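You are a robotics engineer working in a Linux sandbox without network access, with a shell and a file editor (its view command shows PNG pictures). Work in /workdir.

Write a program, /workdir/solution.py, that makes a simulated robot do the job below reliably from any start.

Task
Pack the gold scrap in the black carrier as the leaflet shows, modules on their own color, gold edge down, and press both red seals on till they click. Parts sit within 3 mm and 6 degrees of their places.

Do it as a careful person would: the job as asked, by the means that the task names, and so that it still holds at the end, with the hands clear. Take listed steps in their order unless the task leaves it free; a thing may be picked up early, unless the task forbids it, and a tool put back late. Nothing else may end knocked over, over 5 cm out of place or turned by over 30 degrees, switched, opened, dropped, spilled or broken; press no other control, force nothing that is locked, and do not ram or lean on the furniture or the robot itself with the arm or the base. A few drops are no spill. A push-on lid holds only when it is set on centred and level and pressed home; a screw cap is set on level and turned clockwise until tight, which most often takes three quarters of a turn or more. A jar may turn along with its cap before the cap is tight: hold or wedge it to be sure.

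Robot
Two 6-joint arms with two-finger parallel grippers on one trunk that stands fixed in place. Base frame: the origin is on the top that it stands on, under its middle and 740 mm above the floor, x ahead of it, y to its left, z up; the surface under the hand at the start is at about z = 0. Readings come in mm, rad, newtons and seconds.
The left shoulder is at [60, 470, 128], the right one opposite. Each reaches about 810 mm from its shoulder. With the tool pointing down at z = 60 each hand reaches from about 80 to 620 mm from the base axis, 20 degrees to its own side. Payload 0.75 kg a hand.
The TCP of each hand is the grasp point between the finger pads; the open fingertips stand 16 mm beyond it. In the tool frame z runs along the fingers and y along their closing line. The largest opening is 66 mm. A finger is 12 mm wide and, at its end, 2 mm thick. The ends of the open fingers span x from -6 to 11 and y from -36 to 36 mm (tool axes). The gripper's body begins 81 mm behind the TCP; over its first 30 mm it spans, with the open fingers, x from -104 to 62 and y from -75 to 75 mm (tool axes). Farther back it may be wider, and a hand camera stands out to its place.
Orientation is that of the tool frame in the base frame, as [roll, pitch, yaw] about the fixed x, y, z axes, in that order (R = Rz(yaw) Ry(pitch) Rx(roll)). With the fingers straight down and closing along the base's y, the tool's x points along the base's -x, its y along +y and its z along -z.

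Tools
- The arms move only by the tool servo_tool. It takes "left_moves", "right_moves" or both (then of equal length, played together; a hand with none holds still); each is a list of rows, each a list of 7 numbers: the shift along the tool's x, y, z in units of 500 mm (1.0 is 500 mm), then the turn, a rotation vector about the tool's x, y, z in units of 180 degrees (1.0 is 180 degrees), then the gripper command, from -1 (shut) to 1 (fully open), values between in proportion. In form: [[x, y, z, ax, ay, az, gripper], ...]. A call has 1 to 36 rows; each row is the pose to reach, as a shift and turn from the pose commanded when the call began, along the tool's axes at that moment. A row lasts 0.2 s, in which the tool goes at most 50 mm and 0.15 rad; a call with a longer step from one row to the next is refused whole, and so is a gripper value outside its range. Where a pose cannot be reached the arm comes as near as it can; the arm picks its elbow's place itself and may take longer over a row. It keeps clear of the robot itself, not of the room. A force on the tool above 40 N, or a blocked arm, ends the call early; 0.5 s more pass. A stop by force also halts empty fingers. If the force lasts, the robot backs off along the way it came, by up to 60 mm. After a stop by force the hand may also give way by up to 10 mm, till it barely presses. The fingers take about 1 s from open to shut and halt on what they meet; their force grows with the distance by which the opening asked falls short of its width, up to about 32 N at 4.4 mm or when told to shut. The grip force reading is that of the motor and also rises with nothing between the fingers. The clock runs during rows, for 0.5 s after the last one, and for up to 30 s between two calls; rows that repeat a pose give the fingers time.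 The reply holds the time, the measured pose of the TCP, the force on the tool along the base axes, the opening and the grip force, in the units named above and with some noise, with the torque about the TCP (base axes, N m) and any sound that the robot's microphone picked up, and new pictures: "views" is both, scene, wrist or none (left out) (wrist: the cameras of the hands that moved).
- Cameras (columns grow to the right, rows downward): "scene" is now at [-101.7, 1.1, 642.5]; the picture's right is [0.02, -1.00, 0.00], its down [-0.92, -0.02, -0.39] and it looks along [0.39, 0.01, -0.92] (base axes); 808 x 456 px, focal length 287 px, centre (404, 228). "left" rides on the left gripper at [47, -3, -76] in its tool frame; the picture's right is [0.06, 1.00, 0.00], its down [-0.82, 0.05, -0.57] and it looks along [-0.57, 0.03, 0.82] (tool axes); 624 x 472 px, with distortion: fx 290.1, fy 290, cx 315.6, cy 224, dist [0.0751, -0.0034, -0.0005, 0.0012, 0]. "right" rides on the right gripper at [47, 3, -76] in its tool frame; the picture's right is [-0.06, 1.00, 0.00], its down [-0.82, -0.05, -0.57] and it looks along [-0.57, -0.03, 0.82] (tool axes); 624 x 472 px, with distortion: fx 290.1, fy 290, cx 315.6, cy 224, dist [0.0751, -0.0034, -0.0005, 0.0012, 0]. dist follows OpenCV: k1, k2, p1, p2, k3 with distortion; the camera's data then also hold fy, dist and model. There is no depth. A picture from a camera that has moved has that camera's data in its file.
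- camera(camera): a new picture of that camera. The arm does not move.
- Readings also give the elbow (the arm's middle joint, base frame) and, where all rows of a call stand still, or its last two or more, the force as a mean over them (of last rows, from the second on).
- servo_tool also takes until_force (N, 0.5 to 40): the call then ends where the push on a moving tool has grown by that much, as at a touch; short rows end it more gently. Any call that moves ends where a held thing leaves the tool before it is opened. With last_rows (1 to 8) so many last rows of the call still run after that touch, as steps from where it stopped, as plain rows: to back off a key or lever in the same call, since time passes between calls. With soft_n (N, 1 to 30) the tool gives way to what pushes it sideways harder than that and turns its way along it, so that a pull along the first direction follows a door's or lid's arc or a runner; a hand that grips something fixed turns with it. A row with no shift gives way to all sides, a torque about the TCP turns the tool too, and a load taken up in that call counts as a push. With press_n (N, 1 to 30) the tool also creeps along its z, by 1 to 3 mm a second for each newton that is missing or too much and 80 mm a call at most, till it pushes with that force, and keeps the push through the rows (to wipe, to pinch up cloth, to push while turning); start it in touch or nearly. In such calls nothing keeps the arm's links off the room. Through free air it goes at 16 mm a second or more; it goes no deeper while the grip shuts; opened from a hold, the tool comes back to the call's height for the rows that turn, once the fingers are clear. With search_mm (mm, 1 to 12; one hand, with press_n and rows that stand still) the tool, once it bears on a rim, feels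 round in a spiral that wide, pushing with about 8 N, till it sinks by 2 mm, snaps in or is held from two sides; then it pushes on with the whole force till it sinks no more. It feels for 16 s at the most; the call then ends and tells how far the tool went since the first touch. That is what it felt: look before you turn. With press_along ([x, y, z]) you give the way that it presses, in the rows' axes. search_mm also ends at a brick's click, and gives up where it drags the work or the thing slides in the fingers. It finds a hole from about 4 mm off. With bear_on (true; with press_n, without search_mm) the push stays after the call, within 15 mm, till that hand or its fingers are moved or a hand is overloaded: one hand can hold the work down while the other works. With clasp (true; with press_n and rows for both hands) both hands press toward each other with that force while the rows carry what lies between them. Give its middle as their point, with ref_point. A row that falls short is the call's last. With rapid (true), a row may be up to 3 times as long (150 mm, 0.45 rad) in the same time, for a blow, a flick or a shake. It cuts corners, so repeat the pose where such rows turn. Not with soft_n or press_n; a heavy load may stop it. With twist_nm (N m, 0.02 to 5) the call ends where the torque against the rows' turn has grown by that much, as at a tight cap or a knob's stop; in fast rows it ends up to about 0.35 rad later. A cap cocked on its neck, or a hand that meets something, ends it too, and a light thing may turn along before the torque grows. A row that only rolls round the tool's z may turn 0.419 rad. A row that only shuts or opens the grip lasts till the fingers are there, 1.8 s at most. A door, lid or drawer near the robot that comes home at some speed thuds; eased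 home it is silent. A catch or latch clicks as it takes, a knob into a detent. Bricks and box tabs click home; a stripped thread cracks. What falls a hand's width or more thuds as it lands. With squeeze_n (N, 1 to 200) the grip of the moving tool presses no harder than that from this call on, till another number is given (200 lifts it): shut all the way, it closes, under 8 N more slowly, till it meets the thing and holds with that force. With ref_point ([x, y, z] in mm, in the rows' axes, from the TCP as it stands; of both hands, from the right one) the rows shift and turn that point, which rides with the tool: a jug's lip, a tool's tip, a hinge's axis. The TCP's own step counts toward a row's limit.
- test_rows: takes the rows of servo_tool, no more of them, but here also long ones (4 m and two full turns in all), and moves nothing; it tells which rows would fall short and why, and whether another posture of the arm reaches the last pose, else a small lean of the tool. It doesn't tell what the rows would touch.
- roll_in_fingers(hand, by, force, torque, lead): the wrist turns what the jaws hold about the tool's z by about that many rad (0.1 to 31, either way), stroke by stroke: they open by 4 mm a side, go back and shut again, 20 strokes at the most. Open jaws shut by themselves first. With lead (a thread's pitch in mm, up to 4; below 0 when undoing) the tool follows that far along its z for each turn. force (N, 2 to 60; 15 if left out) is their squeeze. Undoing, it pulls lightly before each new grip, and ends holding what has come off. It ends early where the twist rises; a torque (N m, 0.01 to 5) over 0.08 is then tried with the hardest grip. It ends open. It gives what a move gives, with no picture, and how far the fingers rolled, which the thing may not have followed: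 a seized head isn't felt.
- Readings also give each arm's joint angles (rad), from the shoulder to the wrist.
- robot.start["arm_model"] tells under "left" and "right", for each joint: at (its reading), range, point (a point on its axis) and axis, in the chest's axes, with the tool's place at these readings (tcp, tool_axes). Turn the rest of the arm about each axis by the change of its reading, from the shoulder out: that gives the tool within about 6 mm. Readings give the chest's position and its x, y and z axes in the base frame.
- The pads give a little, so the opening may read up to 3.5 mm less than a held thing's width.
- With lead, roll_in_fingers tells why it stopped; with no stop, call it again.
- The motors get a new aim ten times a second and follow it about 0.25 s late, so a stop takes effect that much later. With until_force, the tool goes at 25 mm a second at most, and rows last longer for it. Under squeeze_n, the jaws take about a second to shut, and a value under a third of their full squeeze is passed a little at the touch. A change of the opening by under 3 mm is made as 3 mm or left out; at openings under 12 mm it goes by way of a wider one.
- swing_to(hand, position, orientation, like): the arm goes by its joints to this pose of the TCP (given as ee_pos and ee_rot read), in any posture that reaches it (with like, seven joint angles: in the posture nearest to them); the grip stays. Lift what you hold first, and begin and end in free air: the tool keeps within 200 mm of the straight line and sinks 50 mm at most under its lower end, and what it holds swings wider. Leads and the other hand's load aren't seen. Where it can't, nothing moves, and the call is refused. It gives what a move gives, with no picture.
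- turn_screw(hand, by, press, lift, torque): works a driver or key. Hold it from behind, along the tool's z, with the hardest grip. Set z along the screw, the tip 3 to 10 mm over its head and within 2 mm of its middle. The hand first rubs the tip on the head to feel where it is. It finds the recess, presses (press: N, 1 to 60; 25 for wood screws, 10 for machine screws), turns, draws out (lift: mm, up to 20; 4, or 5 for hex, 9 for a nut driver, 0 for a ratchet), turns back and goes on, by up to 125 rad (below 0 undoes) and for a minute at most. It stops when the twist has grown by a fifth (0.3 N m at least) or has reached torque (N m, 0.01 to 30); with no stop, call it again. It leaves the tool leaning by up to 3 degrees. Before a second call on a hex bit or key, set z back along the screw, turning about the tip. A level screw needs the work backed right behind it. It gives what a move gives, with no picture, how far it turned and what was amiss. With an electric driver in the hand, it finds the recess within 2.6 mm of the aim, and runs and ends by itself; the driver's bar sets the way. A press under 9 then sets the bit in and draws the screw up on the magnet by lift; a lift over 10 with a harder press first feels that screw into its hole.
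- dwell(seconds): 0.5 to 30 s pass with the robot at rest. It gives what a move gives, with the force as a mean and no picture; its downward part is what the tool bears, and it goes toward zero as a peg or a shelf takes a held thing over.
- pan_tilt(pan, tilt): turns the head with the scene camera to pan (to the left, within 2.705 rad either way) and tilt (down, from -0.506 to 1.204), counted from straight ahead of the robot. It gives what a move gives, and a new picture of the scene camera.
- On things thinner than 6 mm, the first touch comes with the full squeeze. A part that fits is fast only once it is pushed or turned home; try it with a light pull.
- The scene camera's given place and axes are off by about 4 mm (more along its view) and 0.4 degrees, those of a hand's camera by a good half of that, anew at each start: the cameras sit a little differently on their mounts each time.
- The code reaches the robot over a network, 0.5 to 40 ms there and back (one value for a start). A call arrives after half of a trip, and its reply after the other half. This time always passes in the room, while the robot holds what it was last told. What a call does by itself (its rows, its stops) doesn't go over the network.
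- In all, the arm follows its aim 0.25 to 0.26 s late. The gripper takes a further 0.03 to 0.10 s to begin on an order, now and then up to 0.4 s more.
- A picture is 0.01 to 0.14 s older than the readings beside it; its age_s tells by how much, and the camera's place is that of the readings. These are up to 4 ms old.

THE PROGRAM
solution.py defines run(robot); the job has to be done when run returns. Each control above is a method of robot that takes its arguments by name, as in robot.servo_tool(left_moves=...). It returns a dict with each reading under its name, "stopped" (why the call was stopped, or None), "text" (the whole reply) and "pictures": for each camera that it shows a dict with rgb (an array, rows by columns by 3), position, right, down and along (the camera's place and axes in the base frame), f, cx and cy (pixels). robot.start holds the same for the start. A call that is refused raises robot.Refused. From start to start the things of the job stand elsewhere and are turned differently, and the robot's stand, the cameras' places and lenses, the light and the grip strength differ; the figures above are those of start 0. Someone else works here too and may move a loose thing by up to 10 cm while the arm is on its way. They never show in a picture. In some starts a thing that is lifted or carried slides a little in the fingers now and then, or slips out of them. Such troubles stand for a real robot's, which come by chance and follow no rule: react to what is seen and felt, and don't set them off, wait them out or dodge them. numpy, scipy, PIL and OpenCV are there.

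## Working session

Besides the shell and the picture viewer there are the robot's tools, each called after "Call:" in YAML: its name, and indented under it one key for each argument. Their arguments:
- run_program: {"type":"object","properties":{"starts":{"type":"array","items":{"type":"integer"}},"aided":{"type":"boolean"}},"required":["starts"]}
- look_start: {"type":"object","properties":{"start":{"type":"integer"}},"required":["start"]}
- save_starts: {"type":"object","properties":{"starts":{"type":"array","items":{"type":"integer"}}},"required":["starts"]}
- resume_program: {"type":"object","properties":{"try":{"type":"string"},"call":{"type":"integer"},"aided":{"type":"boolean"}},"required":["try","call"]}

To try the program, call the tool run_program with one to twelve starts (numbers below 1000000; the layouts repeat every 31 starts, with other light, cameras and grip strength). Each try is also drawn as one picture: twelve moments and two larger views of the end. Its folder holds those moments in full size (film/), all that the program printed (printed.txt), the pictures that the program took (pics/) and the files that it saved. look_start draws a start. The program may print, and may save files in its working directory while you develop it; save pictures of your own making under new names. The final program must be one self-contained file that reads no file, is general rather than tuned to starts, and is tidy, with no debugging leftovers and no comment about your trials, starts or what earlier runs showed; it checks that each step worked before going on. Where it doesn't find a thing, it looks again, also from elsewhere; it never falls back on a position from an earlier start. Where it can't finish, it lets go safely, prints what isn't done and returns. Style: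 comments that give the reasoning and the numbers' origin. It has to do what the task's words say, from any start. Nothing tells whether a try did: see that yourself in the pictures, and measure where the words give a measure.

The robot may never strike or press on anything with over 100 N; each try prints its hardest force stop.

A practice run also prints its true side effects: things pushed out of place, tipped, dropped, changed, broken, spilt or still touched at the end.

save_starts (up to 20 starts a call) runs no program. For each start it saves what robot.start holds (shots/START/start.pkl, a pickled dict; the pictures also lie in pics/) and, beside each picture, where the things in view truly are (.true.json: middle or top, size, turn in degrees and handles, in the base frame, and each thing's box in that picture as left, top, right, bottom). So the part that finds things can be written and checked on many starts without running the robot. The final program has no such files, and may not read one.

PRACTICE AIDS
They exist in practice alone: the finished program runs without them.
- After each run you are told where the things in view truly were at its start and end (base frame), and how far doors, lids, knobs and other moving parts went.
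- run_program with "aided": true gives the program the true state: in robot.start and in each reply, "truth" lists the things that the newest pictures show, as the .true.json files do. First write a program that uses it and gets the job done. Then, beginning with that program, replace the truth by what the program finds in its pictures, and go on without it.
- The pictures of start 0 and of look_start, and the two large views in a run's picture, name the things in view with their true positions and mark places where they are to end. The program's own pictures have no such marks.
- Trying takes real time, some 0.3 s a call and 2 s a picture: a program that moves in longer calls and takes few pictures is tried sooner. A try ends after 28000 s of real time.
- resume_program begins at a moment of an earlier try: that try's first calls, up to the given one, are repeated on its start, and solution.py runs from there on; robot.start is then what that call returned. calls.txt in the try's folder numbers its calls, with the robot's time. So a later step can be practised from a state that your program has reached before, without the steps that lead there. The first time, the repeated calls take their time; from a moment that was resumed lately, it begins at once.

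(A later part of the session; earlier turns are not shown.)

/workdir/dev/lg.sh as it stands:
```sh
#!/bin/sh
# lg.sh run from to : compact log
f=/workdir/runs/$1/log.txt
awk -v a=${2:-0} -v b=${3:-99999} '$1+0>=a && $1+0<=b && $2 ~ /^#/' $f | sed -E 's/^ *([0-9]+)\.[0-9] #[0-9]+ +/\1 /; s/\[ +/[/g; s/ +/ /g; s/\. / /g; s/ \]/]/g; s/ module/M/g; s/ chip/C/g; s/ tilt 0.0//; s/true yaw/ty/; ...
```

Call:
run_program:
  starts: [14,15,16,17,18,19,20,22,23,24,26,27]
  aided: true

```text
start 14: the program ran to its end; ended at 882 s after 545 calls; force stops 0; side effects: none; picture: runs/020_start14/film.png
truly, at the start (base frame, mm): shipping carrier middle [274.0, 46.0, 26.0], turned -88.0 degrees; memory module middle [285.0, -181.0, 23.0], turned -90.0 degrees; memory module middle [285.0, -259.0, 23.0], turned -90.0 degrees; memory module middle [285.0, -207.0, 23.0], turned -90.0 degrees; memory module middle [285.0, -285.0, 23.0], turned -90.0 degrees; memory module middle [285.0, -155.0, 23.0], turned -90.0 degrees; memory module middle [285.0, -233.0, 23.0], turned -90.0 degrees; large ceramic chip middle [423.0, -119.0, 20.0], turned -90.0 degrees; large ceramic chip middle [430.0, -265.0, 20.0], turned -90.0 degrees; small ceramic chip middle [431.0, -205.0, 20.0], turned -95.0 degrees; small ceramic chip middle [430.0, -330.0, 20.0], turned -90.0 degrees; keeper bar middle [422.0, 136.0, 8.0], turned -108.0 degrees; carrier lid middle [296.0, 419.0, 37.0], turned -98.0 degrees; press seal middle [481.0, -59.0, 9.0], turned 84.0 degrees; press seal middle [462.0, -8.0, 9.0], turned 154.0 degrees; packing leaflet middle [627.0, 57.0, 133.0], turned -90.0 degrees
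truly, at the end (base frame, mm): shipping carrier middle [276.0, 47.0, 26.0], turned -88.0 degrees; memory module middle [272.0, 147.0, 23.0], turned -88.0 degrees; memory module middle [273.0, 107.0, 23.0], turned 92.0 degrees; memory module middle [273.0, 126.0, 23.0], turned 92.0 degrees; memory module middle [275.0, 46.0, 23.0], turned -88.0 degrees; memory module middle [274.0, 87.0, 23.0], turned -88.0 degrees; memory module middle [274.0, 67.0, 23.0], turned -88.0 degrees; large ceramic chip middle [239.0, -3.0, 18.0], turned -178.0 degrees; large ceramic chip middle [315.0, 0.0, 18.0], turned -178.0 degrees; small ceramic chip middle [241.0, -54.0, 18.0], turned -88.0 degrees; small ceramic chip middle [317.0, -50.0, 18.0], turned -178.0 degrees; keeper bar middle [273.0, 98.0, 46.0], turned -88.0 degrees; carrier lid middle [275.0, 48.0, 45.0], turned 92.0 degrees; press seal middle [281.0, -105.0, 22.0], turned 157.0 degrees; press seal middle [270.0, 199.0, 22.0], turned 133.0 degrees
the green module is not where it was
the green module does not go down into its place
Packed and sealed.

start 15: the program ran to its end; ended at 932 s after 620 calls; force stops 0; side effects: none; picture: runs/020_start15/film.png
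truly, at the start (base frame, mm): shipping carrier middle [265.0, -73.0, 26.0], turned 81.0 degrees; memory module middle [285.0, -331.0, 23.0], turned -90.0 degrees; memory module middle [285.0, -409.0, 23.0], turned -90.0 degrees; memory module middle [285.0, -357.0, 23.0], turned -90.0 degrees; memory module middle [285.0, -435.0, 23.0], turned -90.0 degrees; memory module middle [285.0, -305.0, 23.0], turned -90.0 degrees; memory module middle [285.0, -383.0, 23.0], turned -90.0 degrees; large ceramic chip middle [430.0, -270.0, 20.0], turned -90.0 degrees; large ceramic chip middle [430.0, -415.0, 20.0], turned -90.0 degrees; small ceramic chip middle [430.0, -345.0, 20.0], turned -90.0 degrees; small ceramic chip middle [430.0, -480.0, 20.0], turned -90.0 degrees; keeper bar middle [411.0, -36.0, 8.0], turned 79.0 degrees; carrier lid middle [196.0, 276.0, 37.0], turned -175.0 degrees; press seal middle [474.0, -131.0, 9.0], turned 68.0 degrees; press seal middle [477.0, -35.0, 9.0], turned -117.0 degrees; packing leaflet middle [619.0, -80.0, 133.0], turned -90.0 degrees
truly, at the end (base frame, mm): shipping carrier middle [265.0, -76.0, 26.0], turned 81.0 degrees; memory module middle [250.0, -174.0, 23.0], turned 81.0 degrees; memory module middle [256.0, -134.0, 23.0], turned 81.0 degrees; memory module middle [253.0, -154.0, 23.0], turned -99.0 degrees; memory module middle [264.0, -76.0, 23.0], turned -99.0 degrees; memory module middle [259.0, -115.0, 23.0], turned 81.0 degrees; memory module middle [262.0, -96.0, 23.0], turned -99.0 degrees; large ceramic chip middle [309.0, -33.0, 18.0], turned -9.0 degrees; large ceramic chip middle [234.0, -23.0, 18.0], turned -9.0 degrees; small ceramic chip middle [317.0, 16.0, 18.0], turned -99.0 degrees; small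 ceramic chip middle [242.0, 27.0, 18.0], turned -9.0 degrees; keeper bar middle [257.0, -124.0, 46.0], turned -99.0 degrees; carrier lid middle [265.0, -75.0, 45.0], turned -99.0 degrees; press seal middle [242.0, -226.0, 22.0], turned 128.0 degrees; press seal middle [288.0, 75.0, 22.0], turned -170.0 degrees
Packed and sealed.

start 16: the program ran to its end; ended at 1006 s after 709 calls; force stops 0; side effects: none; picture: runs/020_start16/film.png
truly, at the start (base frame, mm): shipping carrier middle [246.0, -75.0, 26.0], turned -111.0 degrees; memory module middle [285.0, -331.0, 23.0], turned -90.0 degrees; memory module middle [285.0, -409.0, 23.0], turned -90.0 degrees; memory module middle [285.0, -357.0, 23.0], turned -90.0 degrees; memory module middle [292.0, -436.0, 23.0], turned -90.0 degrees; memory module middle [285.0, -305.0, 23.0], turned -90.0 degrees; memory module middle [285.0, -383.0, 23.0], turned -90.0 degrees; large ceramic chip middle [432.0, -266.0, 20.0], turned -86.0 degrees; large ceramic chip middle [430.0, -415.0, 20.0], turned -90.0 degrees; small ceramic chip middle [421.0, -347.0, 20.0], turned -91.0 degrees; small ceramic chip middle [430.0, -480.0, 20.0], turned -90.0 degrees; keeper bar middle [440.0, 11.0, 8.0], turned -87.0 degrees; carrier lid middle [285.0, 278.0, 37.0], turned 154.0 degrees; press seal middle [458.0, -153.0, 9.0], turned 129.0 degrees; press seal middle [504.0, -353.0, 9.0], turned -148.0 degrees; packing leaflet middle [616.0, -79.0, 133.0], turned -91.0 degrees
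truly, at the end (base frame, mm): shipping carrier middle [247.0, -75.0, 26.0], turned -111.0 degrees; memory module middle [283.0, 19.0, 23.0], turned -111.0 degrees; memory module middle [269.0, -19.0, 23.0], turned 69.0 degrees; memory module middle [276.0, 0.0, 23.0], turned -111.0 degrees; memory module middle [247.0, -74.0, 23.0], turned 69.0 degrees; memory module middle [262.0, -37.0, 23.0], turned 69.0 degrees; memory module middle [254.0, -56.0, 23.0], turned -111.0 degrees; large ceramic chip middle [194.0, -105.0, 18.0], turned -21.0 degrees; large ceramic chip middle [265.0, -134.0, 18.0], turned 69.0 degrees; small ceramic chip middle [175.0, -153.0, 18.0], turned -22.0 degrees; small ceramic chip middle [246.0, -181.0, 18.0], turned -21.0 degrees; keeper bar middle [264.0, -28.0, 46.0], turned -111.0 degrees; carrier lid middle [246.0, -74.0, 45.0], turned -111.0 degrees; press seal middle [302.0, 67.0, 22.0], turned 39.0 degrees; press seal middle [191.0, -216.0, 22.0], turned -81.0 degrees
the right hand does not settle where it should
the blue module does not go down into its place
Packed and sealed.

start 17: the program ran to its end; ended at 877 s after 552 calls; force stops 0; side effects: none; picture: runs/020_start17/film.png
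truly, at the start (base frame, mm): shipping carrier middle [313.0, -57.0, 26.0], turned -93.0 degrees; memory module middle [285.0, -331.0, 23.0], turned -90.0 degrees; memory module middle [285.0, -409.0, 23.0], turned -90.0 degrees; memory module middle [285.0, -357.0, 23.0], turned -90.0 degrees; memory module middle [285.0, -435.0, 23.0], turned -90.0 degrees; memory module middle [285.0, -305.0, 23.0], turned -90.0 degrees; memory module middle [285.0, -383.0, 23.0], turned -90.0 degrees; large ceramic chip middle [423.0, -280.0, 20.0], turned -90.0 degrees; large ceramic chip middle [433.0, -406.0, 20.0], turned -84.0 degrees; small ceramic chip middle [430.0, -345.0, 20.0], turned -90.0 degrees; small ceramic chip middle [438.0, -483.0, 20.0], turned -94.0 degrees; keeper bar middle [450.0, -14.0, 8.0], turned -76.0 degrees; carrier lid middle [293.0, 283.0, 37.0], turned -18.0 degrees; press seal middle [492.0, -271.0, 9.0], turned -141.0 degrees; press seal middle [472.0, -141.0, 9.0], turned 78.0 degrees; packing leaflet middle [619.0, -53.0, 133.0], turned -90.0 degrees
truly, at the end (base frame, mm): shipping carrier middle [313.0, -58.0, 26.0], turned -93.0 degrees; memory module middle [318.0, 42.0, 23.0], turned 87.0 degrees; memory module middle [315.0, 1.0, 23.0], turned -93.0 degrees; memory module middle [316.0, 21.0, 23.0], turned 87.0 degrees; memory module middle [313.0, -58.0, 23.0], turned -93.0 degrees; memory module middle [315.0, -19.0, 23.0], turned -93.0 degrees; memory module middle [314.0, -39.0, 23.0], turned -93.0 degrees; large ceramic chip middle [273.0, -104.0, 18.0], turned 177.0 degrees; large ceramic chip middle [349.0, -108.0, 18.0], turned -3.0 degrees; small ceramic chip middle [270.0, -155.0, 18.0], turned 177.0 degrees;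 small ceramic chip middle [347.0, -159.0, 18.0], turned -3.0 degrees; keeper bar middle [316.0, -8.0, 46.0], turned -93.0 degrees; carrier lid middle [312.0, -57.0, 45.0], turned 87.0 degrees; press seal middle [305.0, -210.0, 22.0], turned -54.0 degrees; press seal middle [321.0, 94.0, 22.0], turned 28.0 degrees
the blue module does not go down into its place
Packed and sealed.

start 18: the program ran to its end; ended at 789 s after 500 calls; force stops 0; side effects: none; picture: runs/020_start18/film.png
truly, at the start (base frame, mm): shipping carrier middle [278.0, -67.0, 26.0], turned -91.0 degrees; memory module middle [285.0, -331.0, 23.0], turned -90.0 degrees; memory module middle [285.0, -409.0, 23.0], turned -90.0 degrees; memory module middle [285.0, -357.0, 23.0], turned -90.0 degrees; memory module middle [285.0, -435.0, 23.0], turned -90.0 degrees; memory module middle [285.0, -305.0, 23.0], turned -90.0 degrees; memory module middle [285.0, -383.0, 23.0], turned -90.0 degrees; large ceramic chip middle [430.0, -270.0, 20.0], turned -90.0 degrees; large ceramic chip middle [430.0, -415.0, 20.0], turned -90.0 degrees; small ceramic chip middle [415.0, -347.0, 19.0], turned -90.0 degrees; small ceramic chip middle [431.0, -474.0, 20.0], turned -91.0 degrees; keeper bar middle [449.0, 1.0, 8.0], turned -76.0 degrees; carrier lid middle [285.0, 243.0, 37.0], turned -4.0 degrees; press seal middle [398.0, -144.0, 9.0], turned -24.0 degrees; press seal middle [515.0, -393.0, 9.0], turned 152.0 degrees; packing leaflet middle [622.0, -105.0, 133.0], turned -90.0 degrees
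truly, at the end (base frame, mm): shipping carrier middle [278.0, -67.0, 26.0], turned -91.0 degrees; memory module middle [279.0, 33.0, 23.0], turned 90.0 degrees; memory module middle [278.0, -8.0, 23.0], turned -91.0 degrees; memory module middle [278.0, 12.0, 23.0], turned 89.0 degrees; memory module middle [278.0, -67.0, 23.0], turned 89.0 degrees; memory module middle [278.0, -28.0, 23.0], turned -91.0 degrees; memory module middle [278.0, -47.0, 23.0], turned 89.0 degrees; large ceramic chip middle [239.0, -114.0, 18.0], turned 179.0 degrees; large ceramic chip middle [315.0, -115.0, 18.0], turned 0.0 degrees; small ceramic chip middle [239.0, -165.0, 18.0], turned -1.0 degrees; small ceramic chip middle [315.0, -166.0, 18.0], turned -1.0 degrees; keeper bar middle [278.0, -17.0, 46.0], turned -91.0 degrees; carrier lid middle [278.0, -67.0, 45.0], turned -91.0 degrees; press seal middle [280.0, 85.0, 22.0], turned 68.0 degrees; press seal middle [276.0, -219.0, 22.0], turned -118.0 degrees
Packed and sealed.

start 19: the program ran to its end; ended at 953 s after 581 calls; force stops 0; side effects: none; picture: runs/020_start19/film.png
truly, at the start (base frame, mm): shipping carrier middle [246.0, 79.0, 26.0], turned -88.0 degrees; memory module middle [235.0, -181.0, 23.0], turned -90.0 degrees; memory module middle [235.0, -259.0, 23.0], turned -90.0 degrees; memory module middle [235.0, -207.0, 23.0], turned -90.0 degrees; memory module middle [234.0, -285.0, 23.0], turned -90.0 degrees; memory module middle [235.0, -155.0, 23.0], turned -90.0 degrees; memory module middle [235.0, -233.0, 23.0], turned -90.0 degrees; large ceramic chip middle [385.0, -113.0, 20.0], turned -95.0 degrees; large ceramic chip middle [377.0, -269.0, 20.0], turned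 -90.0 degrees; small ceramic chip middle [370.0, -197.0, 20.0], turned -87.0 degrees; small ceramic chip middle [374.0, -328.0, 20.0], turned -86.0 degrees; keeper bar middle [405.0, 180.0, 8.0], turned -90.0 degrees; carrier lid middle [290.0, 449.0, 37.0], turned 73.0 degrees; press seal middle [373.0, 45.0, 9.0], turned 164.0 degrees; press seal middle [370.0, -22.0, 9.0], turned -9.0 degrees; packing leaflet middle [535.0, 1.0, 133.0], turned -92.0 degrees
truly, at the end (base frame, mm): shipping carrier middle [248.0, 77.0, 26.0], turned -89.0 degrees; memory module middle [247.0, 176.0, 23.0], turned -89.0 degrees; memory module middle [247.0, 136.0, 23.0], turned -89.0 degrees; memory module middle [246.0, 157.0, 23.0], turned 91.0 degrees; memory module middle [247.0, 77.0, 23.0], turned 91.0 degrees; memory module middle [247.0, 116.0, 23.0], turned -89.0 degrees; memory module middle [247.0, 97.0, 23.0], turned 91.0 degrees; large ceramic chip middle [210.0, 27.0, 18.0], turned -89.0 degrees; large ceramic chip middle [286.0, 29.0, 18.0], turned 1.0 degrees; small ceramic chip middle [212.0, -23.0, 18.0], turned 1.0 degrees; small ceramic chip middle [288.0, -22.0, 18.0], turned 1.0 degrees; keeper bar middle [248.0, 126.0, 46.0], turned -89.0 degrees; carrier lid middle [249.0, 77.0, 45.0], turned -89.0 degrees; press seal middle [245.0, 229.0, 22.0], turned -149.0 degrees; press seal middle [250.0, -75.0, 22.0], turned -57.0 degrees; dead circuit board middle [600.0, -490.0, 8.0], turned -85.0 degrees
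the green module is not where it was
Packed and sealed.

start 20: the program ran to its end; ended at 933 s after 562 calls; force stops 0; side effects: none; picture: runs/020_start20/film.png
truly, at the start (base frame, mm): shipping carrier middle [299.0, 91.0, 26.0], turned -88.0 degrees; memory module middle [285.0, -181.0, 23.0], turned -90.0 degrees; memory module middle [285.0, -259.0, 23.0], turned -90.0 degrees; memory module middle [285.0, -207.0, 23.0], turned -90.0 degrees; memory module middle [285.0, -285.0, 23.0], turned -90.0 degrees; memory module middle [285.0, -155.0, 23.0], turned -90.0 degrees; memory module middle [285.0, -233.0, 23.0], turned -90.0 degrees; large ceramic chip middle [430.0, -120.0, 20.0], turned -90.0 degrees; large ceramic chip middle [425.0, -256.0, 20.0], turned -91.0 degrees; small ceramic chip middle [426.0, -180.0, 19.0], turned -86.0 degrees; small ceramic chip middle [424.0, -333.0, 20.0], turned -83.0 degrees; keeper bar middle [453.0, 194.0, 8.0], turned -75.0 degrees; carrier lid middle [345.0, 484.0, 37.0], turned -14.0 degrees; press seal middle [472.0, -46.0, 9.0], turned -34.0 degrees; press seal middle [174.0, -105.0, 9.0], turned -14.0 degrees; packing leaflet middle [616.0, 65.0, 133.0], turned -91.0 degrees
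truly, at the end (base frame, mm): shipping carrier middle [308.0, 89.0, 26.0], turned -90.0 degrees; memory module middle [309.0, 188.0, 23.0], turned -90.0 degrees; memory module middle [309.0, 148.0, 23.0], turned -90.0 degrees; memory module middle [309.0, 168.0, 23.0], turned 90.0 degrees; memory module middle [308.0, 88.0, 23.0], turned 90.0 degrees; memory module middle [308.0, 129.0, 23.0], turned 89.0 degrees; memory module middle [308.0, 109.0, 23.0], turned 89.0 degrees; large ceramic chip middle [270.0, 40.0, 18.0], turned 0.0 degrees; large ceramic chip middle [346.0, 41.0, 18.0], turned 90.0 degrees; small ceramic chip middle [270.0, -11.0, 18.0], turned -91.0 degrees; small ceramic chip middle [346.0, -11.0, 18.0], turned 90.0 degrees; keeper bar middle [309.0, 138.0, 46.0], turned -90.0 degrees; carrier lid middle [309.0, 88.0, 45.0], turned -90.0 degrees; press seal middle [309.0, 241.0, 22.0], turned -59.0 degrees; press seal middle [307.0, -63.0, 22.0], turned 75.0 degrees
Packed and sealed.

start 22: the program ran to its end; ended at 1027 s after 627 calls; force stops 0; side effects: none; picture: runs/020_start22/film.png
truly, at the start (base frame, mm): shipping carrier middle [214.0, 31.0, 26.0], turned -111.0 degrees; memory module middle [285.0, -231.0, 23.0], turned -90.0 degrees; memory module middle [285.0, -309.0, 23.0], turned -90.0 degrees; memory module middle [285.0, -257.0, 23.0], turned -90.0 degrees; memory module middle [285.0, -335.0, 23.0], turned -90.0 degrees; memory module middle [285.0, -205.0, 23.0], turned -90.0 degrees; memory module middle [285.0, -283.0, 23.0], turned -90.0 degrees; large ceramic chip middle [431.0, -180.0, 20.0], turned -95.0 degrees; large ceramic chip middle [430.0, -315.0, 20.0], turned -90.0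 degrees; small ceramic chip middle [419.0, -243.0, 20.0], turned -87.0 degrees; small ceramic chip middle [423.0, -382.0, 20.0], turned -76.0 degrees; keeper bar middle [463.0, 14.0, 8.0], turned -95.0 degrees; carrier lid middle [433.0, 411.0, 37.0], turned -168.0 degrees; press seal middle [483.0, -91.0, 9.0], turned 179.0 degrees; press seal middle [385.0, -93.0, 9.0], turned 10.0 degrees; packing leaflet middle [619.0, -32.0, 133.0], turned -92.0 degrees
truly, at the end (base frame, mm): shipping carrier middle [215.0, 30.0, 26.0], turned -112.0 degrees; memory module middle [253.0, 123.0, 23.0], turned -111.0 degrees; memory module middle [237.0, 86.0, 23.0], turned -112.0 degrees; memory module middle [245.0, 104.0, 23.0], turned -112.0 degrees; memory module middle [216.0, 30.0, 23.0], turned 69.0 degrees; memory module middle [231.0, 67.0, 23.0], turned 68.0 degrees; memory module middle [224.0, 49.0, 23.0], turned 68.0 degrees; large ceramic chip middle [162.0, -1.0, 18.0], turned -22.0 degrees; large ceramic chip middle [233.0, -29.0, 18.0], turned -22.0 degrees; small ceramic chip middle [144.0, -49.0, 18.0], turned -21.0 degrees; small ceramic chip middle [214.0, -76.0, 18.0], turned -21.0 degrees; keeper bar middle [233.0, 76.0, 46.0], turned 68.0 degrees; carrier lid middle [215.0, 30.0, 45.0], turned 68.0 degrees; press seal middle [159.0, -111.0, 22.0], turned -159.0 degrees; press seal middle [272.0, 171.0, 22.0], turned -59.0 degrees
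the blue module does not go down into its place
the bar is not where it was
Packed and sealed.

start 23: the program ran to its end; ended at 695 s after 469 calls; force stops 0; side effects: none; picture: runs/020_start23/film.png
truly, at the start (base frame, mm): shipping carrier middle [270.0, -62.0, 26.0], turned -94.0 degrees; memory module middle [285.0, -331.0, 23.0], turned -90.0 degrees; memory module middle [285.0, -409.0, 23.0], turned -90.0 degrees; memory module middle [285.0, -357.0, 23.0], turned -90.0 degrees; memory module middle [285.0, -435.0, 23.0], turned -90.0 degrees; memory module middle [285.0, -305.0, 23.0], turned -90.0 degrees; memory module middle [285.0, -383.0, 23.0], turned -90.0 degrees; large ceramic chip middle [431.0, -263.0, 20.0], turned -88.0 degrees; large ceramic chip middle [429.0, -405.0, 20.0], turned -93.0 degrees; small ceramic chip middle [437.0, -343.0, 20.0], turned -91.0 degrees; small ceramic chip middle [442.0, -477.0, 20.0], turned -86.0 degrees; keeper bar middle [459.0, -54.0, 8.0], turned -119.0 degrees; carrier lid middle [239.0, 273.0, 37.0], turned 2.0 degrees; press seal middle [420.0, 96.0, 9.0], turned 66.0 degrees; press seal middle [470.0, -186.0, 9.0], turned 36.0 degrees; hank of wire middle [671.0, -469.0, 6.0], turned -43.0 degrees
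truly, at the end (base frame, mm): shipping carrier middle [269.0, -62.0, 26.0], turned -94.0 degrees; memory module middle [276.0, 37.0, 23.0], turned 86.0 degrees; memory module middle [273.0, -3.0, 23.0], turned -94.0 degrees; memory module middle [274.0, 17.0, 23.0], turned 86.0 degrees; memory module middle [270.0, -62.0, 23.0], turned 86.0 degrees; memory module middle [272.0, -23.0, 23.0], turned -94.0 degrees; memory module middle [271.0, -43.0, 23.0], turned -94.0 degrees; large ceramic chip middle [227.0, -107.0, 18.0], turned 176.0 degrees; large ceramic chip middle [304.0, -113.0, 18.0], turned 176.0 degrees; small ceramic chip middle [224.0, -158.0, 18.0], turned 176.0 degrees; small ceramic chip middle [300.0, -164.0, 18.0], turned -4.0 degrees; keeper bar middle [273.0, -13.0, 46.0], turned -94.0 degrees; carrier lid middle [269.0, -61.0, 45.0], turned -94.0 degrees; press seal middle [280.0, 89.0, 22.0], turned -30.0 degrees; press seal middle [258.0, -214.0, 22.0], turned 120.0 degrees
Packed and sealed.

start 24: the program ran to its end; ended at 399 s after 212 calls; force stops 0; side effects: none; picture: runs/020_start24/film.png
truly, at the start (base frame, mm): shipping carrier middle [251.0, 88.0, 26.0], turned -89.0 degrees; memory module middle [235.0, -181.0, 23.0], turned -90.0 degrees; memory module middle [235.0, -259.0, 23.0], turned -90.0 degrees; memory module middle [235.0, -207.0, 23.0], turned -90.0 degrees; memory module middle [235.0, -285.0, 23.0], turned -90.0 degrees; memory module middle [235.0, -155.0, 23.0], turned -90.0 degrees; memory module middle [235.0, -233.0, 23.0], turned -90.0 degrees; large ceramic chip middle [380.0, -120.0, 20.0], turned -90.0 degrees; large ceramic chip middle [383.0, -265.0, 20.0], turned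 -93.0 degrees; small ceramic chip middle [380.0, -195.0, 20.0], turned -90.0 degrees; small ceramic chip middle [380.0, -330.0, 20.0], turned -90.0 degrees; keeper bar middle [404.0, 146.0, 8.0], turned 115.0 degrees; carrier lid middle [323.0, 402.0, 37.0], turned -177.0 degrees; press seal middle [442.0, -262.0, 9.0], turned -87.0 degrees; press seal middle [447.0, -187.0, 9.0], turned 143.0 degrees; packing leaflet middle [559.0, 88.0, 133.0], turned -89.0 degrees
truly, at the end (base frame, mm): shipping carrier middle [253.0, 88.0, 26.0], turned -90.0 degrees; memory module middle [252.0, 188.0, 23.0], turned -89.0 degrees; memory module middle [381.0, 38.0, 15.0], turned -180.0 degrees; memory module middle [252.0, 168.0, 23.0], turned -90.0 degrees; memory module middle [235.0, -285.0, 23.0], turned -90.0 degrees; memory module middle [235.0, -155.0, 23.0], turned -90.0 degrees; memory module middle [235.0, -233.0, 23.0], turned -90.0 degrees; large ceramic chip middle [380.0, -120.0, 20.0], turned -90.0 degrees; large ceramic chip middle [383.0, -265.0, 20.0], turned -93.0 degrees; small ceramic chip middle [380.0, -195.0, 20.0], turned -90.0 degrees; small ceramic chip middle [380.0, -330.0, 20.0], turned -90.0 degrees; keeper bar middle [404.0, 146.0, 8.0], turned 115.0 degrees; carrier lid middle [323.0, 402.0, 37.0], turned -177.0 degrees; press seal middle [442.0, -262.0, 9.0], turned -87.0 degrees; press seal middle [447.0, -187.0, 9.0], turned 143.0 degrees; dead circuit board middle [600.0, -490.0, 8.0], turned -85.0 degrees
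the green module is not where it was
the green module does not go down into its place
no hand can bring the green module to its place
no hand can bring the green module to its place
no hand can bring the green module to its place
no hand can bring the green module to its place
no hand can bring the green module to its place
no hand can bring the green module to its place
no hand can bring the green module to its place
Not done: green module, blue module, blue module, blue module, large chip, large chip, small chip, small chip, bar, lid, seal, seal

start 26: the program ran to its end; ended at 983 s after 607 calls; force stops 0; side effects: none; picture: runs/020_start26/film.png
truly, at the start (base frame, mm): shipping carrier middle [201.0, 31.0, 26.0], turned -92.0 degrees; memory module middle [235.0, -181.0, 23.0], turned -90.0 degrees; memory module middle [235.0, -259.0, 23.0], turned -90.0 degrees; memory module middle [235.0, -207.0, 23.0], turned -90.0 degrees; memory module middle [235.0, -285.0, 23.0], turned -90.0 degrees; memory module middle [235.0, -155.0, 23.0], turned -90.0 degrees; memory module middle [235.0, -233.0, 23.0], turned -90.0 degrees; large ceramic chip middle [378.0, -127.0, 20.0], turned -89.0 degrees; large ceramic chip middle [380.0, -265.0, 20.0], turned -90.0 degrees; small ceramic chip middle [377.0, -194.0, 20.0], turned -97.0 degrees; small ceramic chip middle [380.0, -330.0, 20.0], turned -90.0 degrees; keeper bar middle [385.0, 178.0, 8.0], turned 115.0 degrees; carrier lid middle [327.0, 402.0, 37.0], turned -9.0 degrees; press seal middle [341.0, 28.0, 9.0], turned 41.0 degrees; press seal middle [485.0, -175.0, 9.0], turned -20.0 degrees; packing leaflet middle [569.0, 70.0, 133.0], turned -90.0 degrees
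truly, at the end (base frame, mm): shipping carrier middle [201.0, 31.0, 26.0], turned -92.0 degrees; memory module middle [205.0, 131.0, 23.0], turned 88.0 degrees; memory module middle [203.0, 91.0, 23.0], turned 88.0 degrees; memory module middle [205.0, 111.0, 23.0], turned -92.0 degrees; memory module middle [201.0, 32.0, 23.0], turned -92.0 degrees; memory module middle [202.0, 71.0, 23.0], turned -93.0 degrees; memory module middle [202.0, 51.0, 23.0], turned -92.0 degrees; large ceramic chip middle [161.0, -15.0, 18.0], turned -2.0 degrees; large ceramic chip middle [237.0, -19.0, 18.0], turned -2.0 degrees; small ceramic chip middle [159.0, -67.0, 18.0], turned -2.0 degrees; small ceramic chip middle [235.0, -70.0, 18.0], turned -2.0 degrees; keeper bar middle [203.0, 81.0, 46.0], turned 88.0 degrees; carrier lid middle [201.0, 32.0, 45.0], turned -92.0 degrees; press seal middle [207.0, 183.0, 22.0], turned -54.0 degrees; press seal middle [196.0, -120.0, 22.0], turned -112.0 degrees; dead circuit board middle [600.0, -490.0, 8.0], turned -85.0 degrees
the right arm was stopped: stopped in row 13 (right hand): the held thing left the tool; the commanded pose is now the measured one
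the green module has slipped out
the blue module does not go down into its place
the small chip does not go down into its place
the seal is not where it was
Packed and sealed.

start 27: the program ran to its end; ended at 1074 s after 620 calls; force stops 0; side effects: none; picture: runs/020_start27/film.png
truly, at the start (base frame, mm): shipping carrier middle [292.0, 64.0, 26.0], turned -84.0 degrees; memory module middle [285.0, -231.0, 23.0], turned -90.0 degrees; memory module middle [285.0, -309.0, 23.0], turned -90.0 degrees; memory module middle [279.0, -256.0, 23.0], turned -90.0 degrees; memory module middle [285.0, -335.0, 23.0], turned -90.0 degrees; memory module middle [285.0, -205.0, 23.0], turned -90.0 degrees; memory module middle [285.0, -283.0, 23.0], turned -90.0 degrees; large ceramic chip middle [435.0, -178.0, 20.0], turned -86.0 degrees; large ceramic chip middle [431.0, -309.0, 20.0], turned -86.0 degrees; small ceramic chip middle [439.0, -242.0, 20.0], turned -83.0 degrees; small ceramic chip middle [428.0, -375.0, 20.0], turned -90.0 degrees; keeper bar middle [433.0, -22.0, 8.0], turned 78.0 degrees; carrier lid middle [358.0, 390.0, 37.0], turned 172.0 degrees; press seal middle [551.0, -344.0, 9.0], turned -173.0 degrees; press seal middle [496.0, 25.0, 9.0], turned 120.0 degrees; packing leaflet middle [624.0, 8.0, 133.0], turned -90.0 degrees
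truly, at the end (base frame, mm): shipping carrier middle [294.0, 65.0, 26.0], turned -85.0 degrees; memory module middle [285.0, 164.0, 23.0], turned -85.0 degrees; memory module middle [289.0, 124.0, 23.0], turned -85.0 degrees; memory module middle [288.0, 144.0, 23.0], turned 95.0 degrees; memory module middle [293.0, 65.0, 23.0], turned 95.0 degrees; memory module middle [290.0, 104.0, 23.0], turned -85.0 degrees; memory module middle [292.0, 84.0, 23.0], turned 95.0 degrees; large ceramic chip middle [261.0, 13.0, 18.0], turned 5.0 degrees; large ceramic chip middle [336.0, 20.0, 18.0], turned -85.0 degrees; small ceramic chip middle [265.0, -37.0, 18.0], turned -175.0 degrees; small ceramic chip middle [340.0, -30.0, 18.0], turned -85.0 degrees; keeper bar middle [290.0, 115.0, 46.0], turned 95.0 degrees; carrier lid middle [293.0, 66.0, 45.0], turned 95.0 degrees; press seal middle [551.0, -344.0, 9.0], turned -173.0 degrees; press seal middle [309.0, 267.0, 9.0], turned 127.0 degrees
the blue module does not go down into its place
the right arm was stopped: stopped in row 16 (right hand): the held thing left the tool; the commanded pose is now the measured one
the large chip has slipped out
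the left arm was stopped: stopped in row 11 (left hand): the held thing left the tool; the commanded pose is now the measured one
the seal has slipped out
no hand can bring the seal to its place
no hand can bring the seal to its place
no hand can bring the seal to its place
no hand can bring the seal to its place
no hand can bring the seal to its place
no hand can bring the seal to its place
no hand can bring the seal to its place
Not done: seal, seal
```

```bash
cd /workdir; ls runs | grep 020; grep -n "TROUBLE\|PACK" runs/020_start24/log.txt | cut -c1-160
```

```text
020_start14
020_start15
020_start16
020_start17
020_start18
020_start19
020_start20
020_start22
020_start23
020_start24
020_start26
020_start27
46:  51.8 #28 PACK green module2 [-100.    0.    8.] yaw 90.0 tilt 0.0
106: 134.9 #76 PACK green module1 [-80.   0.   8.] yaw 90.0 tilt 0.0
119: 180.2 #94 TROUBLE the green module is not where it was
121: 180.2 #94 PACK green module1 [-80.   0.   8.] yaw 90.0 tilt 0.0
174: 249.7 #136 PACK green module0 [-60.   0.   8.] yaw 90.0 tilt 0.0
246: 363.3 #196 TROUBLE the green module does not go down into its place
248: 363.3 #196 PACK green module0 [-60.   0.   8.] yaw 90.0 tilt 0.0
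249: 363.3 #196 TROUBLE no hand can bring the green module to its place
251: 363.3 #196 PACK green module0 [-60.   0.   8.] yaw 90.0 tilt 0.0
252: 363.3 #196 TROUBLE no hand can bring the green module to its place
254: 363.3 #196 PACK green module0 [-60.   0.   8.] yaw 90.0 tilt 0.0
255: 363.3 #196 TROUBLE no hand can bring the green module to its place
257: 363.3 #196 PACK green module0 [-60.   0.   8.] yaw 90.0 tilt 0.0
258: 363.3 #196 TROUBLE no hand can bring the green module to its place
260: 363.3 #196 PACK green module0 [-60.   0.   8.] yaw 90.0 tilt 0.0
261: 363.3 #196 TROUBLE no hand can bring the green module to its place
263: 363.3 #196 PACK green module0 [-60.   0.   8.] yaw 90.0 tilt 0.0
264: 363.3 #196 TROUBLE no hand can bring the green module to its place
266: 363.3 #196 PACK green module0 [-60.   0.   8.] yaw 90.0 tilt 0.0
267: 363.3 #196 TROUBLE no hand can bring the green module to its place
```

```bash
cd /workdir; grep -n "TROUBLE" runs/020_start{14,16,17,19,22,26,27}/log.txt | cut -c1-170
```

```text
runs/020_start14/log.txt:119: 168.7 #93 TROUBLE the green module is not where it was
runs/020_start14/log.txt:222: 317.3 #173 TROUBLE the green module does not go down into its place
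runs/020_start16/log.txt:196: 178.7 #119 TROUBLE the right hand does not settle where it should
runs/020_start16/log.txt:584: 464.9 #337 TROUBLE the blue module does not go down into its place
runs/020_start17/log.txt:367: 382.5 #241 TROUBLE the blue module does not go down into its place
runs/020_start19/log.txt:146: 192.2 #108 TROUBLE the green module is not where it was
runs/020_start22/log.txt:359: 474.7 #275 TROUBLE the blue module does not go down into its place
runs/020_start22/log.txt:713: 785.7 #487 TROUBLE the bar is not where it was
runs/020_start26/log.txt:56:  82.3 #41 TROUBLE the right arm was stopped: stopped in row 13 (right hand): the held thing left the tool; the commanded pose is now the meas
runs/020_start26/log.txt:58:  82.3 #41 TROUBLE the green module has slipped out
runs/020_start26/log.txt:291: 408.6 #223 TROUBLE the blue module does not go down into its place
runs/020_start26/log.txt:666: 730.2 #450 TROUBLE the small chip does not go down into its place
runs/020_start26/log.txt:839: 900.1 #560 TROUBLE the seal is not where it was
runs/020_start27/log.txt:297: 420.5 #233 TROUBLE the blue module does not go down into its place
runs/020_start27/log.txt:510: 683.2 #389 TROUBLE the right arm was stopped: stopped in row 16 (right hand): the held thing left the tool; the commanded pose is now the me
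runs/020_start27/log.txt:512: 683.2 #389 TROUBLE the large chip has slipped out
runs/020_start27/log.txt:794: 976.9 #574 TROUBLE the left arm was stopped: stopped in row 11 (left hand): the held thing left the tool; the commanded pose is now the meas
runs/020_start27/log.txt:796: 978.6 #575 TROUBLE the seal has slipped out
runs/020_start27/log.txt:805: 990.0 #581 TROUBLE no hand can bring the seal to its place
runs/020_start27/log.txt:814: 999.1 #585 TROUBLE no hand can bring the seal to its place
runs/020_start27/log.txt:828:1014.5 #593 TROUBLE no hand can bring the seal to its place
runs/020_start27/log.txt:837:1023.8 #597 TROUBLE no hand can bring the seal to its place
runs/020_start27/log.txt:846:1033.0 #601 TROUBLE no hand can bring the seal to its place
runs/020_start27/log.txt:860:1048.5 #609 TROUBLE no hand can bring the seal to its place
runs/020_start27/log.txt:874:1064.2 #617 TROUBLE no hand can bring the seal to its place
```

```bash
cd /workdir; W=200 dev/lg.sh 020_start24 249 365
```

```text
249 grip l 66 -> 66.0 F 0.1
249 look 40 right
249 look 41 left
249 ok carrier0 233/234e11.0s0.6 [252.2 87.2 0] yaw -89.7 ERR [-0.8 -0.8 0] ty -90.0 tilt 0
249 ok carrier0 354/370e14.6s0.4 [252.1 87.2 0] yaw -89.6 ERR [-0.9 -0.8 0] ty -90.0 tilt 0
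249 verify greenM1 [-80 0 8.] yaw 90.0 [<<run_path>.View object at 0x7f3e5b56f7f0>, <<run_path>.Vie
249 ok greenM1 66/111e0.9s1.4 [251.5 168.5 7.1] yaw 0.1 tilt 2.5 ERR [-0.5 -0.2 -0.9] ty -90.0 tilt 0
249 ok greenM1 52/58e1.9s0.4 [251.5 168.5 7] yaw 0.1 tilt 2.3 ERR [-0.5 -0.1 -1] ty -90.0 tilt 0
249 misfit [-0.1 1.4 -1] z [-0.8 -0.7 -1.2 -1.2] 
249 PACK greenM0 [-60 0 8.] yaw 90.0
249 take right greenM0 G([44 0 21.] z [-0.34 0 -0.94] x [-0.94 0 0.34]) [0 0 1.]
258 look 42 right
258 ok greenM0 38/39e2.6s0.6 [234.8 -260 8] yaw -0.3 ERR [-0.2 -1 -0] ty -90.0 tilt 0
259 grip r 16 -> 15.7 F 0.1
262 approach r miss [2.45 1.93 3.58 5.67 -10.13 -2.17] lead [0 -12 -8 0 0 -0.] q2 1.96
265 approach r miss [0.32 0.31 0.12 1.4 -0.88 -0.15] lead [-1 -6 1 1 -2 -4.] q2 1.98
267 grip r 0 -> 2.8 F 31.8
268 hand_over right [190 -60 85.] yaw -120.0 G([-32 0 21.] z [0.34 0 -0.94] x [-0.94 0 -0.34])
268 park left
284 take left greenM0 G([-32 0 21.] z [0.34 0 -0.94] x [-0.94 0 -0.34]) [0.18 0.3 0.94]
290 look 43 left
290 ok greenM0 25/48e0.3s0.6 27/47e0.5s0.5 [190.4 -63.9 80.8] yaw -120.1 tilt 0.7 nudge [0.08 -0.03 0.13 -0.03 -0.15 0.01] ERR [-0.6 -0.7 -0.2] ty 150.0 tilt 1
292 grip l 16 -> 15.7 F 0.2
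294 approach l miss [2.89 2.02 -1.78 8.08 -4.29 3.42] lead [-4 -5 -1 3 -1 -3.] q2 1.33
297 approach l miss [0.12 -0.62 -0.44 -0.2 -0.5 -1.58] lead [-8 -6 -3 -5 -4 -2.] q2 1.34
299 grip l 0 -> 2.8 F 32.0
300 grip r 16 -> 15.8 F 0.1
301 park right
313 insert left [-60 0 8.] yaw -90.0
323 look 44 right
323 look 45 left
323 ok carrier0 356/361e14.7s0.7 [252 87.1 0] yaw -89.7 ERR [-1 -0.9 0] ty -90.0 tilt 0
323 ok carrier0 368/372e16.7s1.4 [252.3 87.3 0] yaw -89.7 ERR [-0.7 -0.7 0] ty -90.0 tilt 0
323 ok greenM0 59/95e0.1s2.4 64/106e-0.2s1.2 72/107e0.7s1.4 59/99e0.9s2.7 [241.8 145.1 74.3] yaw -180.0 tilt 4.2 nudge [-1.56 0.03 0.6 -0.01 0.24 -0.04] ERR [-0.1 -1 -0.8] ty 90.0 tilt 4
327 approach l miss [-4.51 -3.87 1.81 -1.52 -3.02 -4.53] lead [-8 -7 -1 -5 -4 -2.] q2 1.61
327 look 46 right
327 look 47 left
327 ok carrier0 331/354e13.0s0.5 [252.3 87.3 0] yaw -89.7 ERR [-0.7 -0.7 0] ty -90.0 tilt 0
327 ok carrier0 289/295e10.5s1.1 [252.3 87.4 0] yaw -89.7 ERR [-0.7 -0.6 0] ty -90.0 tilt 0
327 ok greenM0 55/88e0.5s2.6 59/104e-0.3s1.3 61/98e0.3s1.3 53/90e0.6s2.5 [242 144.6 42.8] yaw -179.9 tilt 4.4 nudge [-1.68 -0.02 0.35 -0.01 -0.3 -0.02] ERR [-0.8 -0.4 -0.3] ty 90.0 tilt 4
330 approach l miss [0.14 -0.42 -1.8 -1.46 1.87 -3.68] lead [7 -3 -1 -3 -3 7.] q2 1.61
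330 look 48 right
330 look 49 left
330 ok carrier0 331/352e13.0s0.8 [252.4 87.4 0] yaw -89.7 ERR [-0.6 -0.6 0] ty -90.0 tilt 0
330 ok carrier0 204/213e8.9s0.5 [252.4 87.4 0] yaw -89.7 ERR [-0.6 -0.6 0] ty -90.0 tilt 0
330 ok greenM0 98/104e3.1s1.5 [250.3 148.2 32.1] yaw -179.9 tilt 3.7 nudge [-1.3 -0.09 0.46 -0.02 0.02 -0] ERR [0.3 -0.8 -0.9] ty 90.0 tilt 4
334 approach l miss [-0.61 2.01 -1.38 2.06 4.47 1.7] lead [7 -6 -1 -2 -1 4.] q2 1.62
336 approach l miss [-1.78 2.63 -2.19 10.28 9.37 -4] lead [5 -5 -6 -1 0 2.] q2 1.62
339 approach l miss [-0.28 0.61 -0.88 -0.67 2.45 -0.94] lead [5 -7 -8 -2 -2 1.] q2 1.61
339 look 50 right
339 look 51 left
339 ok carrier0 327/352e12.0s0.4 [252.3 87.4 0] yaw -89.7 ERR [-0.7 -0.6 0] ty -90.0 tilt 0
339 ok carrier0 216/235e9.1s0.9 [252.4 87.4 0] yaw -89.7 ERR [-0.6 -0.6 0] ty -90.0 tilt 0
339 ok greenM0 64/86e1.1s2.5 68/97e1.2s1.4 75/105e1.5s1.3 69/92e1.8s2.5 [249.1 148.7 33.4] yaw -179.7 tilt 4.0 nudge [-1.22 -0.14 0.45 -0.03 0.1 0.02] ERR [0.2 -0.3 -0.7] ty 91.0 tilt 4
343 approach l miss [-1.37 0.64 -0.71 1.55 3.95 3.01] lead [4 -7 -9 -1 -2 0.] q2 1.61
346 approach l miss [-1.12 0.43 -1.4 9.56 1.85 4.35] lead [4 -6 -12 0 -1 1.] q2 1.61
348 approach l miss [-0.6 0.03 0.3 3.3 -1.12 0.33] lead [5 -7 -12 -1 -2 5.] q2 1.61
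348 look 52 right
348 look 53 left
348 ok carrier0 330/351e12.5s0.3 [252.4 87.4 0] yaw -89.7 ERR [-0.6 -0.6 0] ty -90.0 tilt 0
348 ok carrier0 224/237e9.3s0.9 [252.4 87.4 0] yaw -89.7 ERR [-0.6 -0.6 0] ty -90.0 tilt 0
348 ok greenM0 65/87e1.3s2.6 76/98e1.6s1.4 77/106e1.7s1.4 72/93e1.8s2.6 [249.8 148.2 33] yaw -179.6 tilt 2.3 nudge [-0.11 -0.18 1.52 -0.05 1.7 0.03] ERR [-0.6 0.1 0] ty 91.0 tilt 2
352 approach l miss [0.41 -1 1.02 -3 -8.88 -2.18] lead [6 -7 -12 -2 -2 6.] q2 1.59
355 approach l miss [0.63 -0.28 0.11 -2.85 -2.85 -2.14] lead [7 -6 -12 -4 0 7.] q2 1.59
355 look 54 right
355 look 55 left
355 ok carrier0 329/351e12.7s0.6 [252.4 87.4 0] yaw -89.7 ERR [-0.6 -0.6 0] ty -90.0 tilt 0
355 ok carrier0 225/242e8.6s0.9 [252.4 87.4 0] yaw -89.7 ERR [-0.6 -0.6 0] ty -90.0 tilt 0
355 ok greenM0 67/85e1.3s2.6 77/96e1.6s1.4 74/104e1.5s1.3 67/94e1.5s2.5 [250.4 148.1 34.4] yaw -179.8 tilt 3.3 nudge [0.18 -0.23 1.61 -0.06 2.22 0.04] ERR [0.2 0.1 -0.6] ty 91.0 tilt 3
358 approach l miss [-0.08 0.12 0.64 -1.59 0.99 1.63] lead [7 -5 -12 -4 0 5.] q2 1.59
358 look 56 right
358 look 57 left
358 ok carrier0 327/350e12.5s0.6 [252.4 87.4 0] yaw -89.7 ERR [-0.6 -0.6 0] ty -90.0 tilt 0
358 ok carrier0 232/251e9.0s0.7 [252.4 87.4 0] yaw -89.7 ERR [-0.6 -0.6 0] ty -90.0 tilt 0
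358 ok greenM0 97/104e3.5s0.5 [249.2 148.3 34.9] yaw -179.6 tilt 4.1 nudge [0.06 -0.26 1.57 -0.06 2.19 0.04] ERR [-0.7 0.2 -0.1] ty 91.0 tilt 4
361 look 58 right
361 look 59 left
361 ok carrier0 313/346e11.8s0.1 313/346e11.8s0.1 [252.3 87.2 0] yaw -89.7 ERR [-0.7 -0.8 0] ty -90.0 tilt 0
361 ok carrier0 151/158e6.1s0.7 [252.5 87.3 0] yaw -89.7 ERR [-0.5 -0.7 0] ty -90.0 tilt 0
361 ok greenM0 33/91e-0.8s2.6 50/84e1.6s2.2 47/100e0.7s1.7 52/92e1.0s2.6 [253.8 147.8 22.3] yaw -179.8 tilt 0.3 nudge [0.61 -0.31 -1.47 -0.13 6.57 0.05] ERR [0.8 -0.3 2.3] ty 90.0 tilt 4
361 misfit [1.7 0.5 14.3] z [14.5 14.5 14.1 14.1] F [-5.2, 1.9, 1.7] w 2.8 aim-q [2.2 0 1.3]
363 TROUBLE the greenM does not go down into its place
363 regroup
363 PACK greenM0 [-60 0 8.] yaw 90.0
363 TROUBLE no hand can bring the greenM to its place
363 regroup
363 PACK greenM0 [-60 0 8.] yaw 90.0
363 TROUBLE no hand can bring the greenM to its place
363 regroup
363 PACK greenM0 [-60 0 8.] yaw 90.0
363 TROUBLE no hand can bring the greenM to its place
363 regroup
363 PACK greenM0 [-60 0 8.] yaw 90.0
363 TROUBLE no hand can bring the greenM to its place
363 regroup
363 PACK greenM0 [-60 0 8.] yaw 90.0
363 TROUBLE no hand can bring the greenM to its place
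363 regroup
363 PACK greenM0 [-60 0 8.] yaw 90.0
363 TROUBLE no hand can bring the greenM to its place
363 regroup
363 PACK greenM0 [-60 0 8.] yaw 90.0
363 TROUBLE no hand can bring the greenM to its place
363 regroup
363 set_down left [380 40 0.] yaw -90.0
```

```bash
cd /workdir; W=200 dev/lg.sh 020_start27 955 1000
```

```text
955 grip l 32 -> 32.0 F 0.0
958 approach l miss [-1.08 0.64 1.06 -1.39 -2.04 -0.77] lead [-7 -11 -2 0 -4 -2.] q2 0.99
960 approach l miss [0.13 -1.26 -0.41 1.9 1.95 1.06] lead [-6 -3 -15 -1 2 -2.] q2 0.97
962 grip l 0 -> 16.5 F 32.9
964 look 177 left
964 ok seal0 23/23e3.2s1.8 23/23e3.2s0.6 [494.2 22.4 49.8] yaw 0.0 tilt 1.4 nudge [-2.05 0.1 0.77 0.02 -2.05 -0] ERR [-0.9 -0.5 -0.9] ty 120.0 tilt 1
964 insert left [-152 0 13.2] yaw 45.0
967 look 178 left
967 ok carrier0 35/42e1.8s1.5 36/42e1.9s0.8 [292.3 64.8 -0] yaw -84.9 tilt 0.1 ERR [-1.7 -0.2 -0] ty -85.0 tilt 0
967 ok seal0 24/24e3.2s0.5 24/24e3.2s0.1 [277.5 212.6 75.7] yaw -40.4 tilt 0.5 nudge [-1.93 0.1 0.64 0.02 -2.11 -0] ERR [-1.5 -2.4 -1] ty 79.0 tilt 2
970 approach l miss [1.1 -1.27 2.31 -4.76 -6.62 6.36] lead [-5 -7 -7 -1 -3 0.] q2 2.26
970 look 179 left
970 ok carrier0 33/42e1.7s0.5 33/42e1.8s0.1 [292.3 64.8 -0] yaw -84.9 tilt 0.1 ERR [-1.7 -0.2 -0] ty -85.0 tilt 0
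970 ok seal0 23/23e3.2s0.9 24/24e3.2s0.5 [280.1 215.9 37.8] yaw -39.5 tilt 0.5 nudge [-1.87 0.08 0.33 0.01 -2.32 -0] ERR [-1.9 -2.1 -0.9] ty 80.0 tilt 2
973 approach l miss [1.38 0.25 1.24 -1.78 3.22 2.48] lead [-3 -2 -5 -5 0 11.] q2 2.26
976 !! servo_tool stopped in row 11 (left hand): the held thing left the tool; the commanded pose is now the measured one []
976 TROUBLE the left arm was stopped: stopped in row 11 (left hand): the held thing left the tool; the commanded pose is now the measured one
976 regroup
978 TROUBLE the seal has slipped out
978 PACK seal0 [-152 0 13.2] yaw 0.0
978 find seal0 [282.46 212.63 95.21]
978 park right
985 look 180 left
985 ok seal0 45/47e2.4s6.2 45/47e2.4s1.2 44/47e2.4s4.0 45/47e2.4s6.2 [313.3 269.9 3.3] yaw -55.8 tilt 89.8 ERR [-2.6 -1.7 -5.7] ty 127.0 tilt 90
985 confirm seal0 <<run_path>.View object at 0x7f883de405f0>
990 look 181 left
990 ok seal0 36/40e2.7s1.6 36/41e2.9s0.7 [312.5 270.8 2.9] yaw -55.1 tilt 89.3 ERR [-3.3 -1 -6] ty 127.0 tilt 90
990 TROUBLE no hand can bring the seal to its place
990 regroup
990 PACK seal0 [-152 0 13.2] yaw 0.0
990 find seal0 [305.55 265.92 2.96]
994 look 182 left
994 ok seal0 24/50e0.9s3.0 44/48e3.0s1.4 37/41e2.9s3.6 44/48e3.0s1.4 [311.5 271.4 0.4] yaw -53.7 tilt 89.6 ERR [-4.2 -0.5 -8.5] ty 127.0 tilt 90
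994 confirm seal0 <<run_path>.View object at 0x7f8840122e90>
999 look 183 left
999 ok seal0 37/41e3.0s1.2 37/41e3.0s0.4 [312.4 270.7 3.1] yaw -53.5 tilt 89.2 ERR [-3.3 -1.2 -5.8] ty 127.0 tilt 90
999 TROUBLE no hand can bring the seal to its place
999 regroup
999 PACK seal0 [-152 0 13.2] yaw 0.0
999 find seal0 [305.54 265.68 3.24]
```

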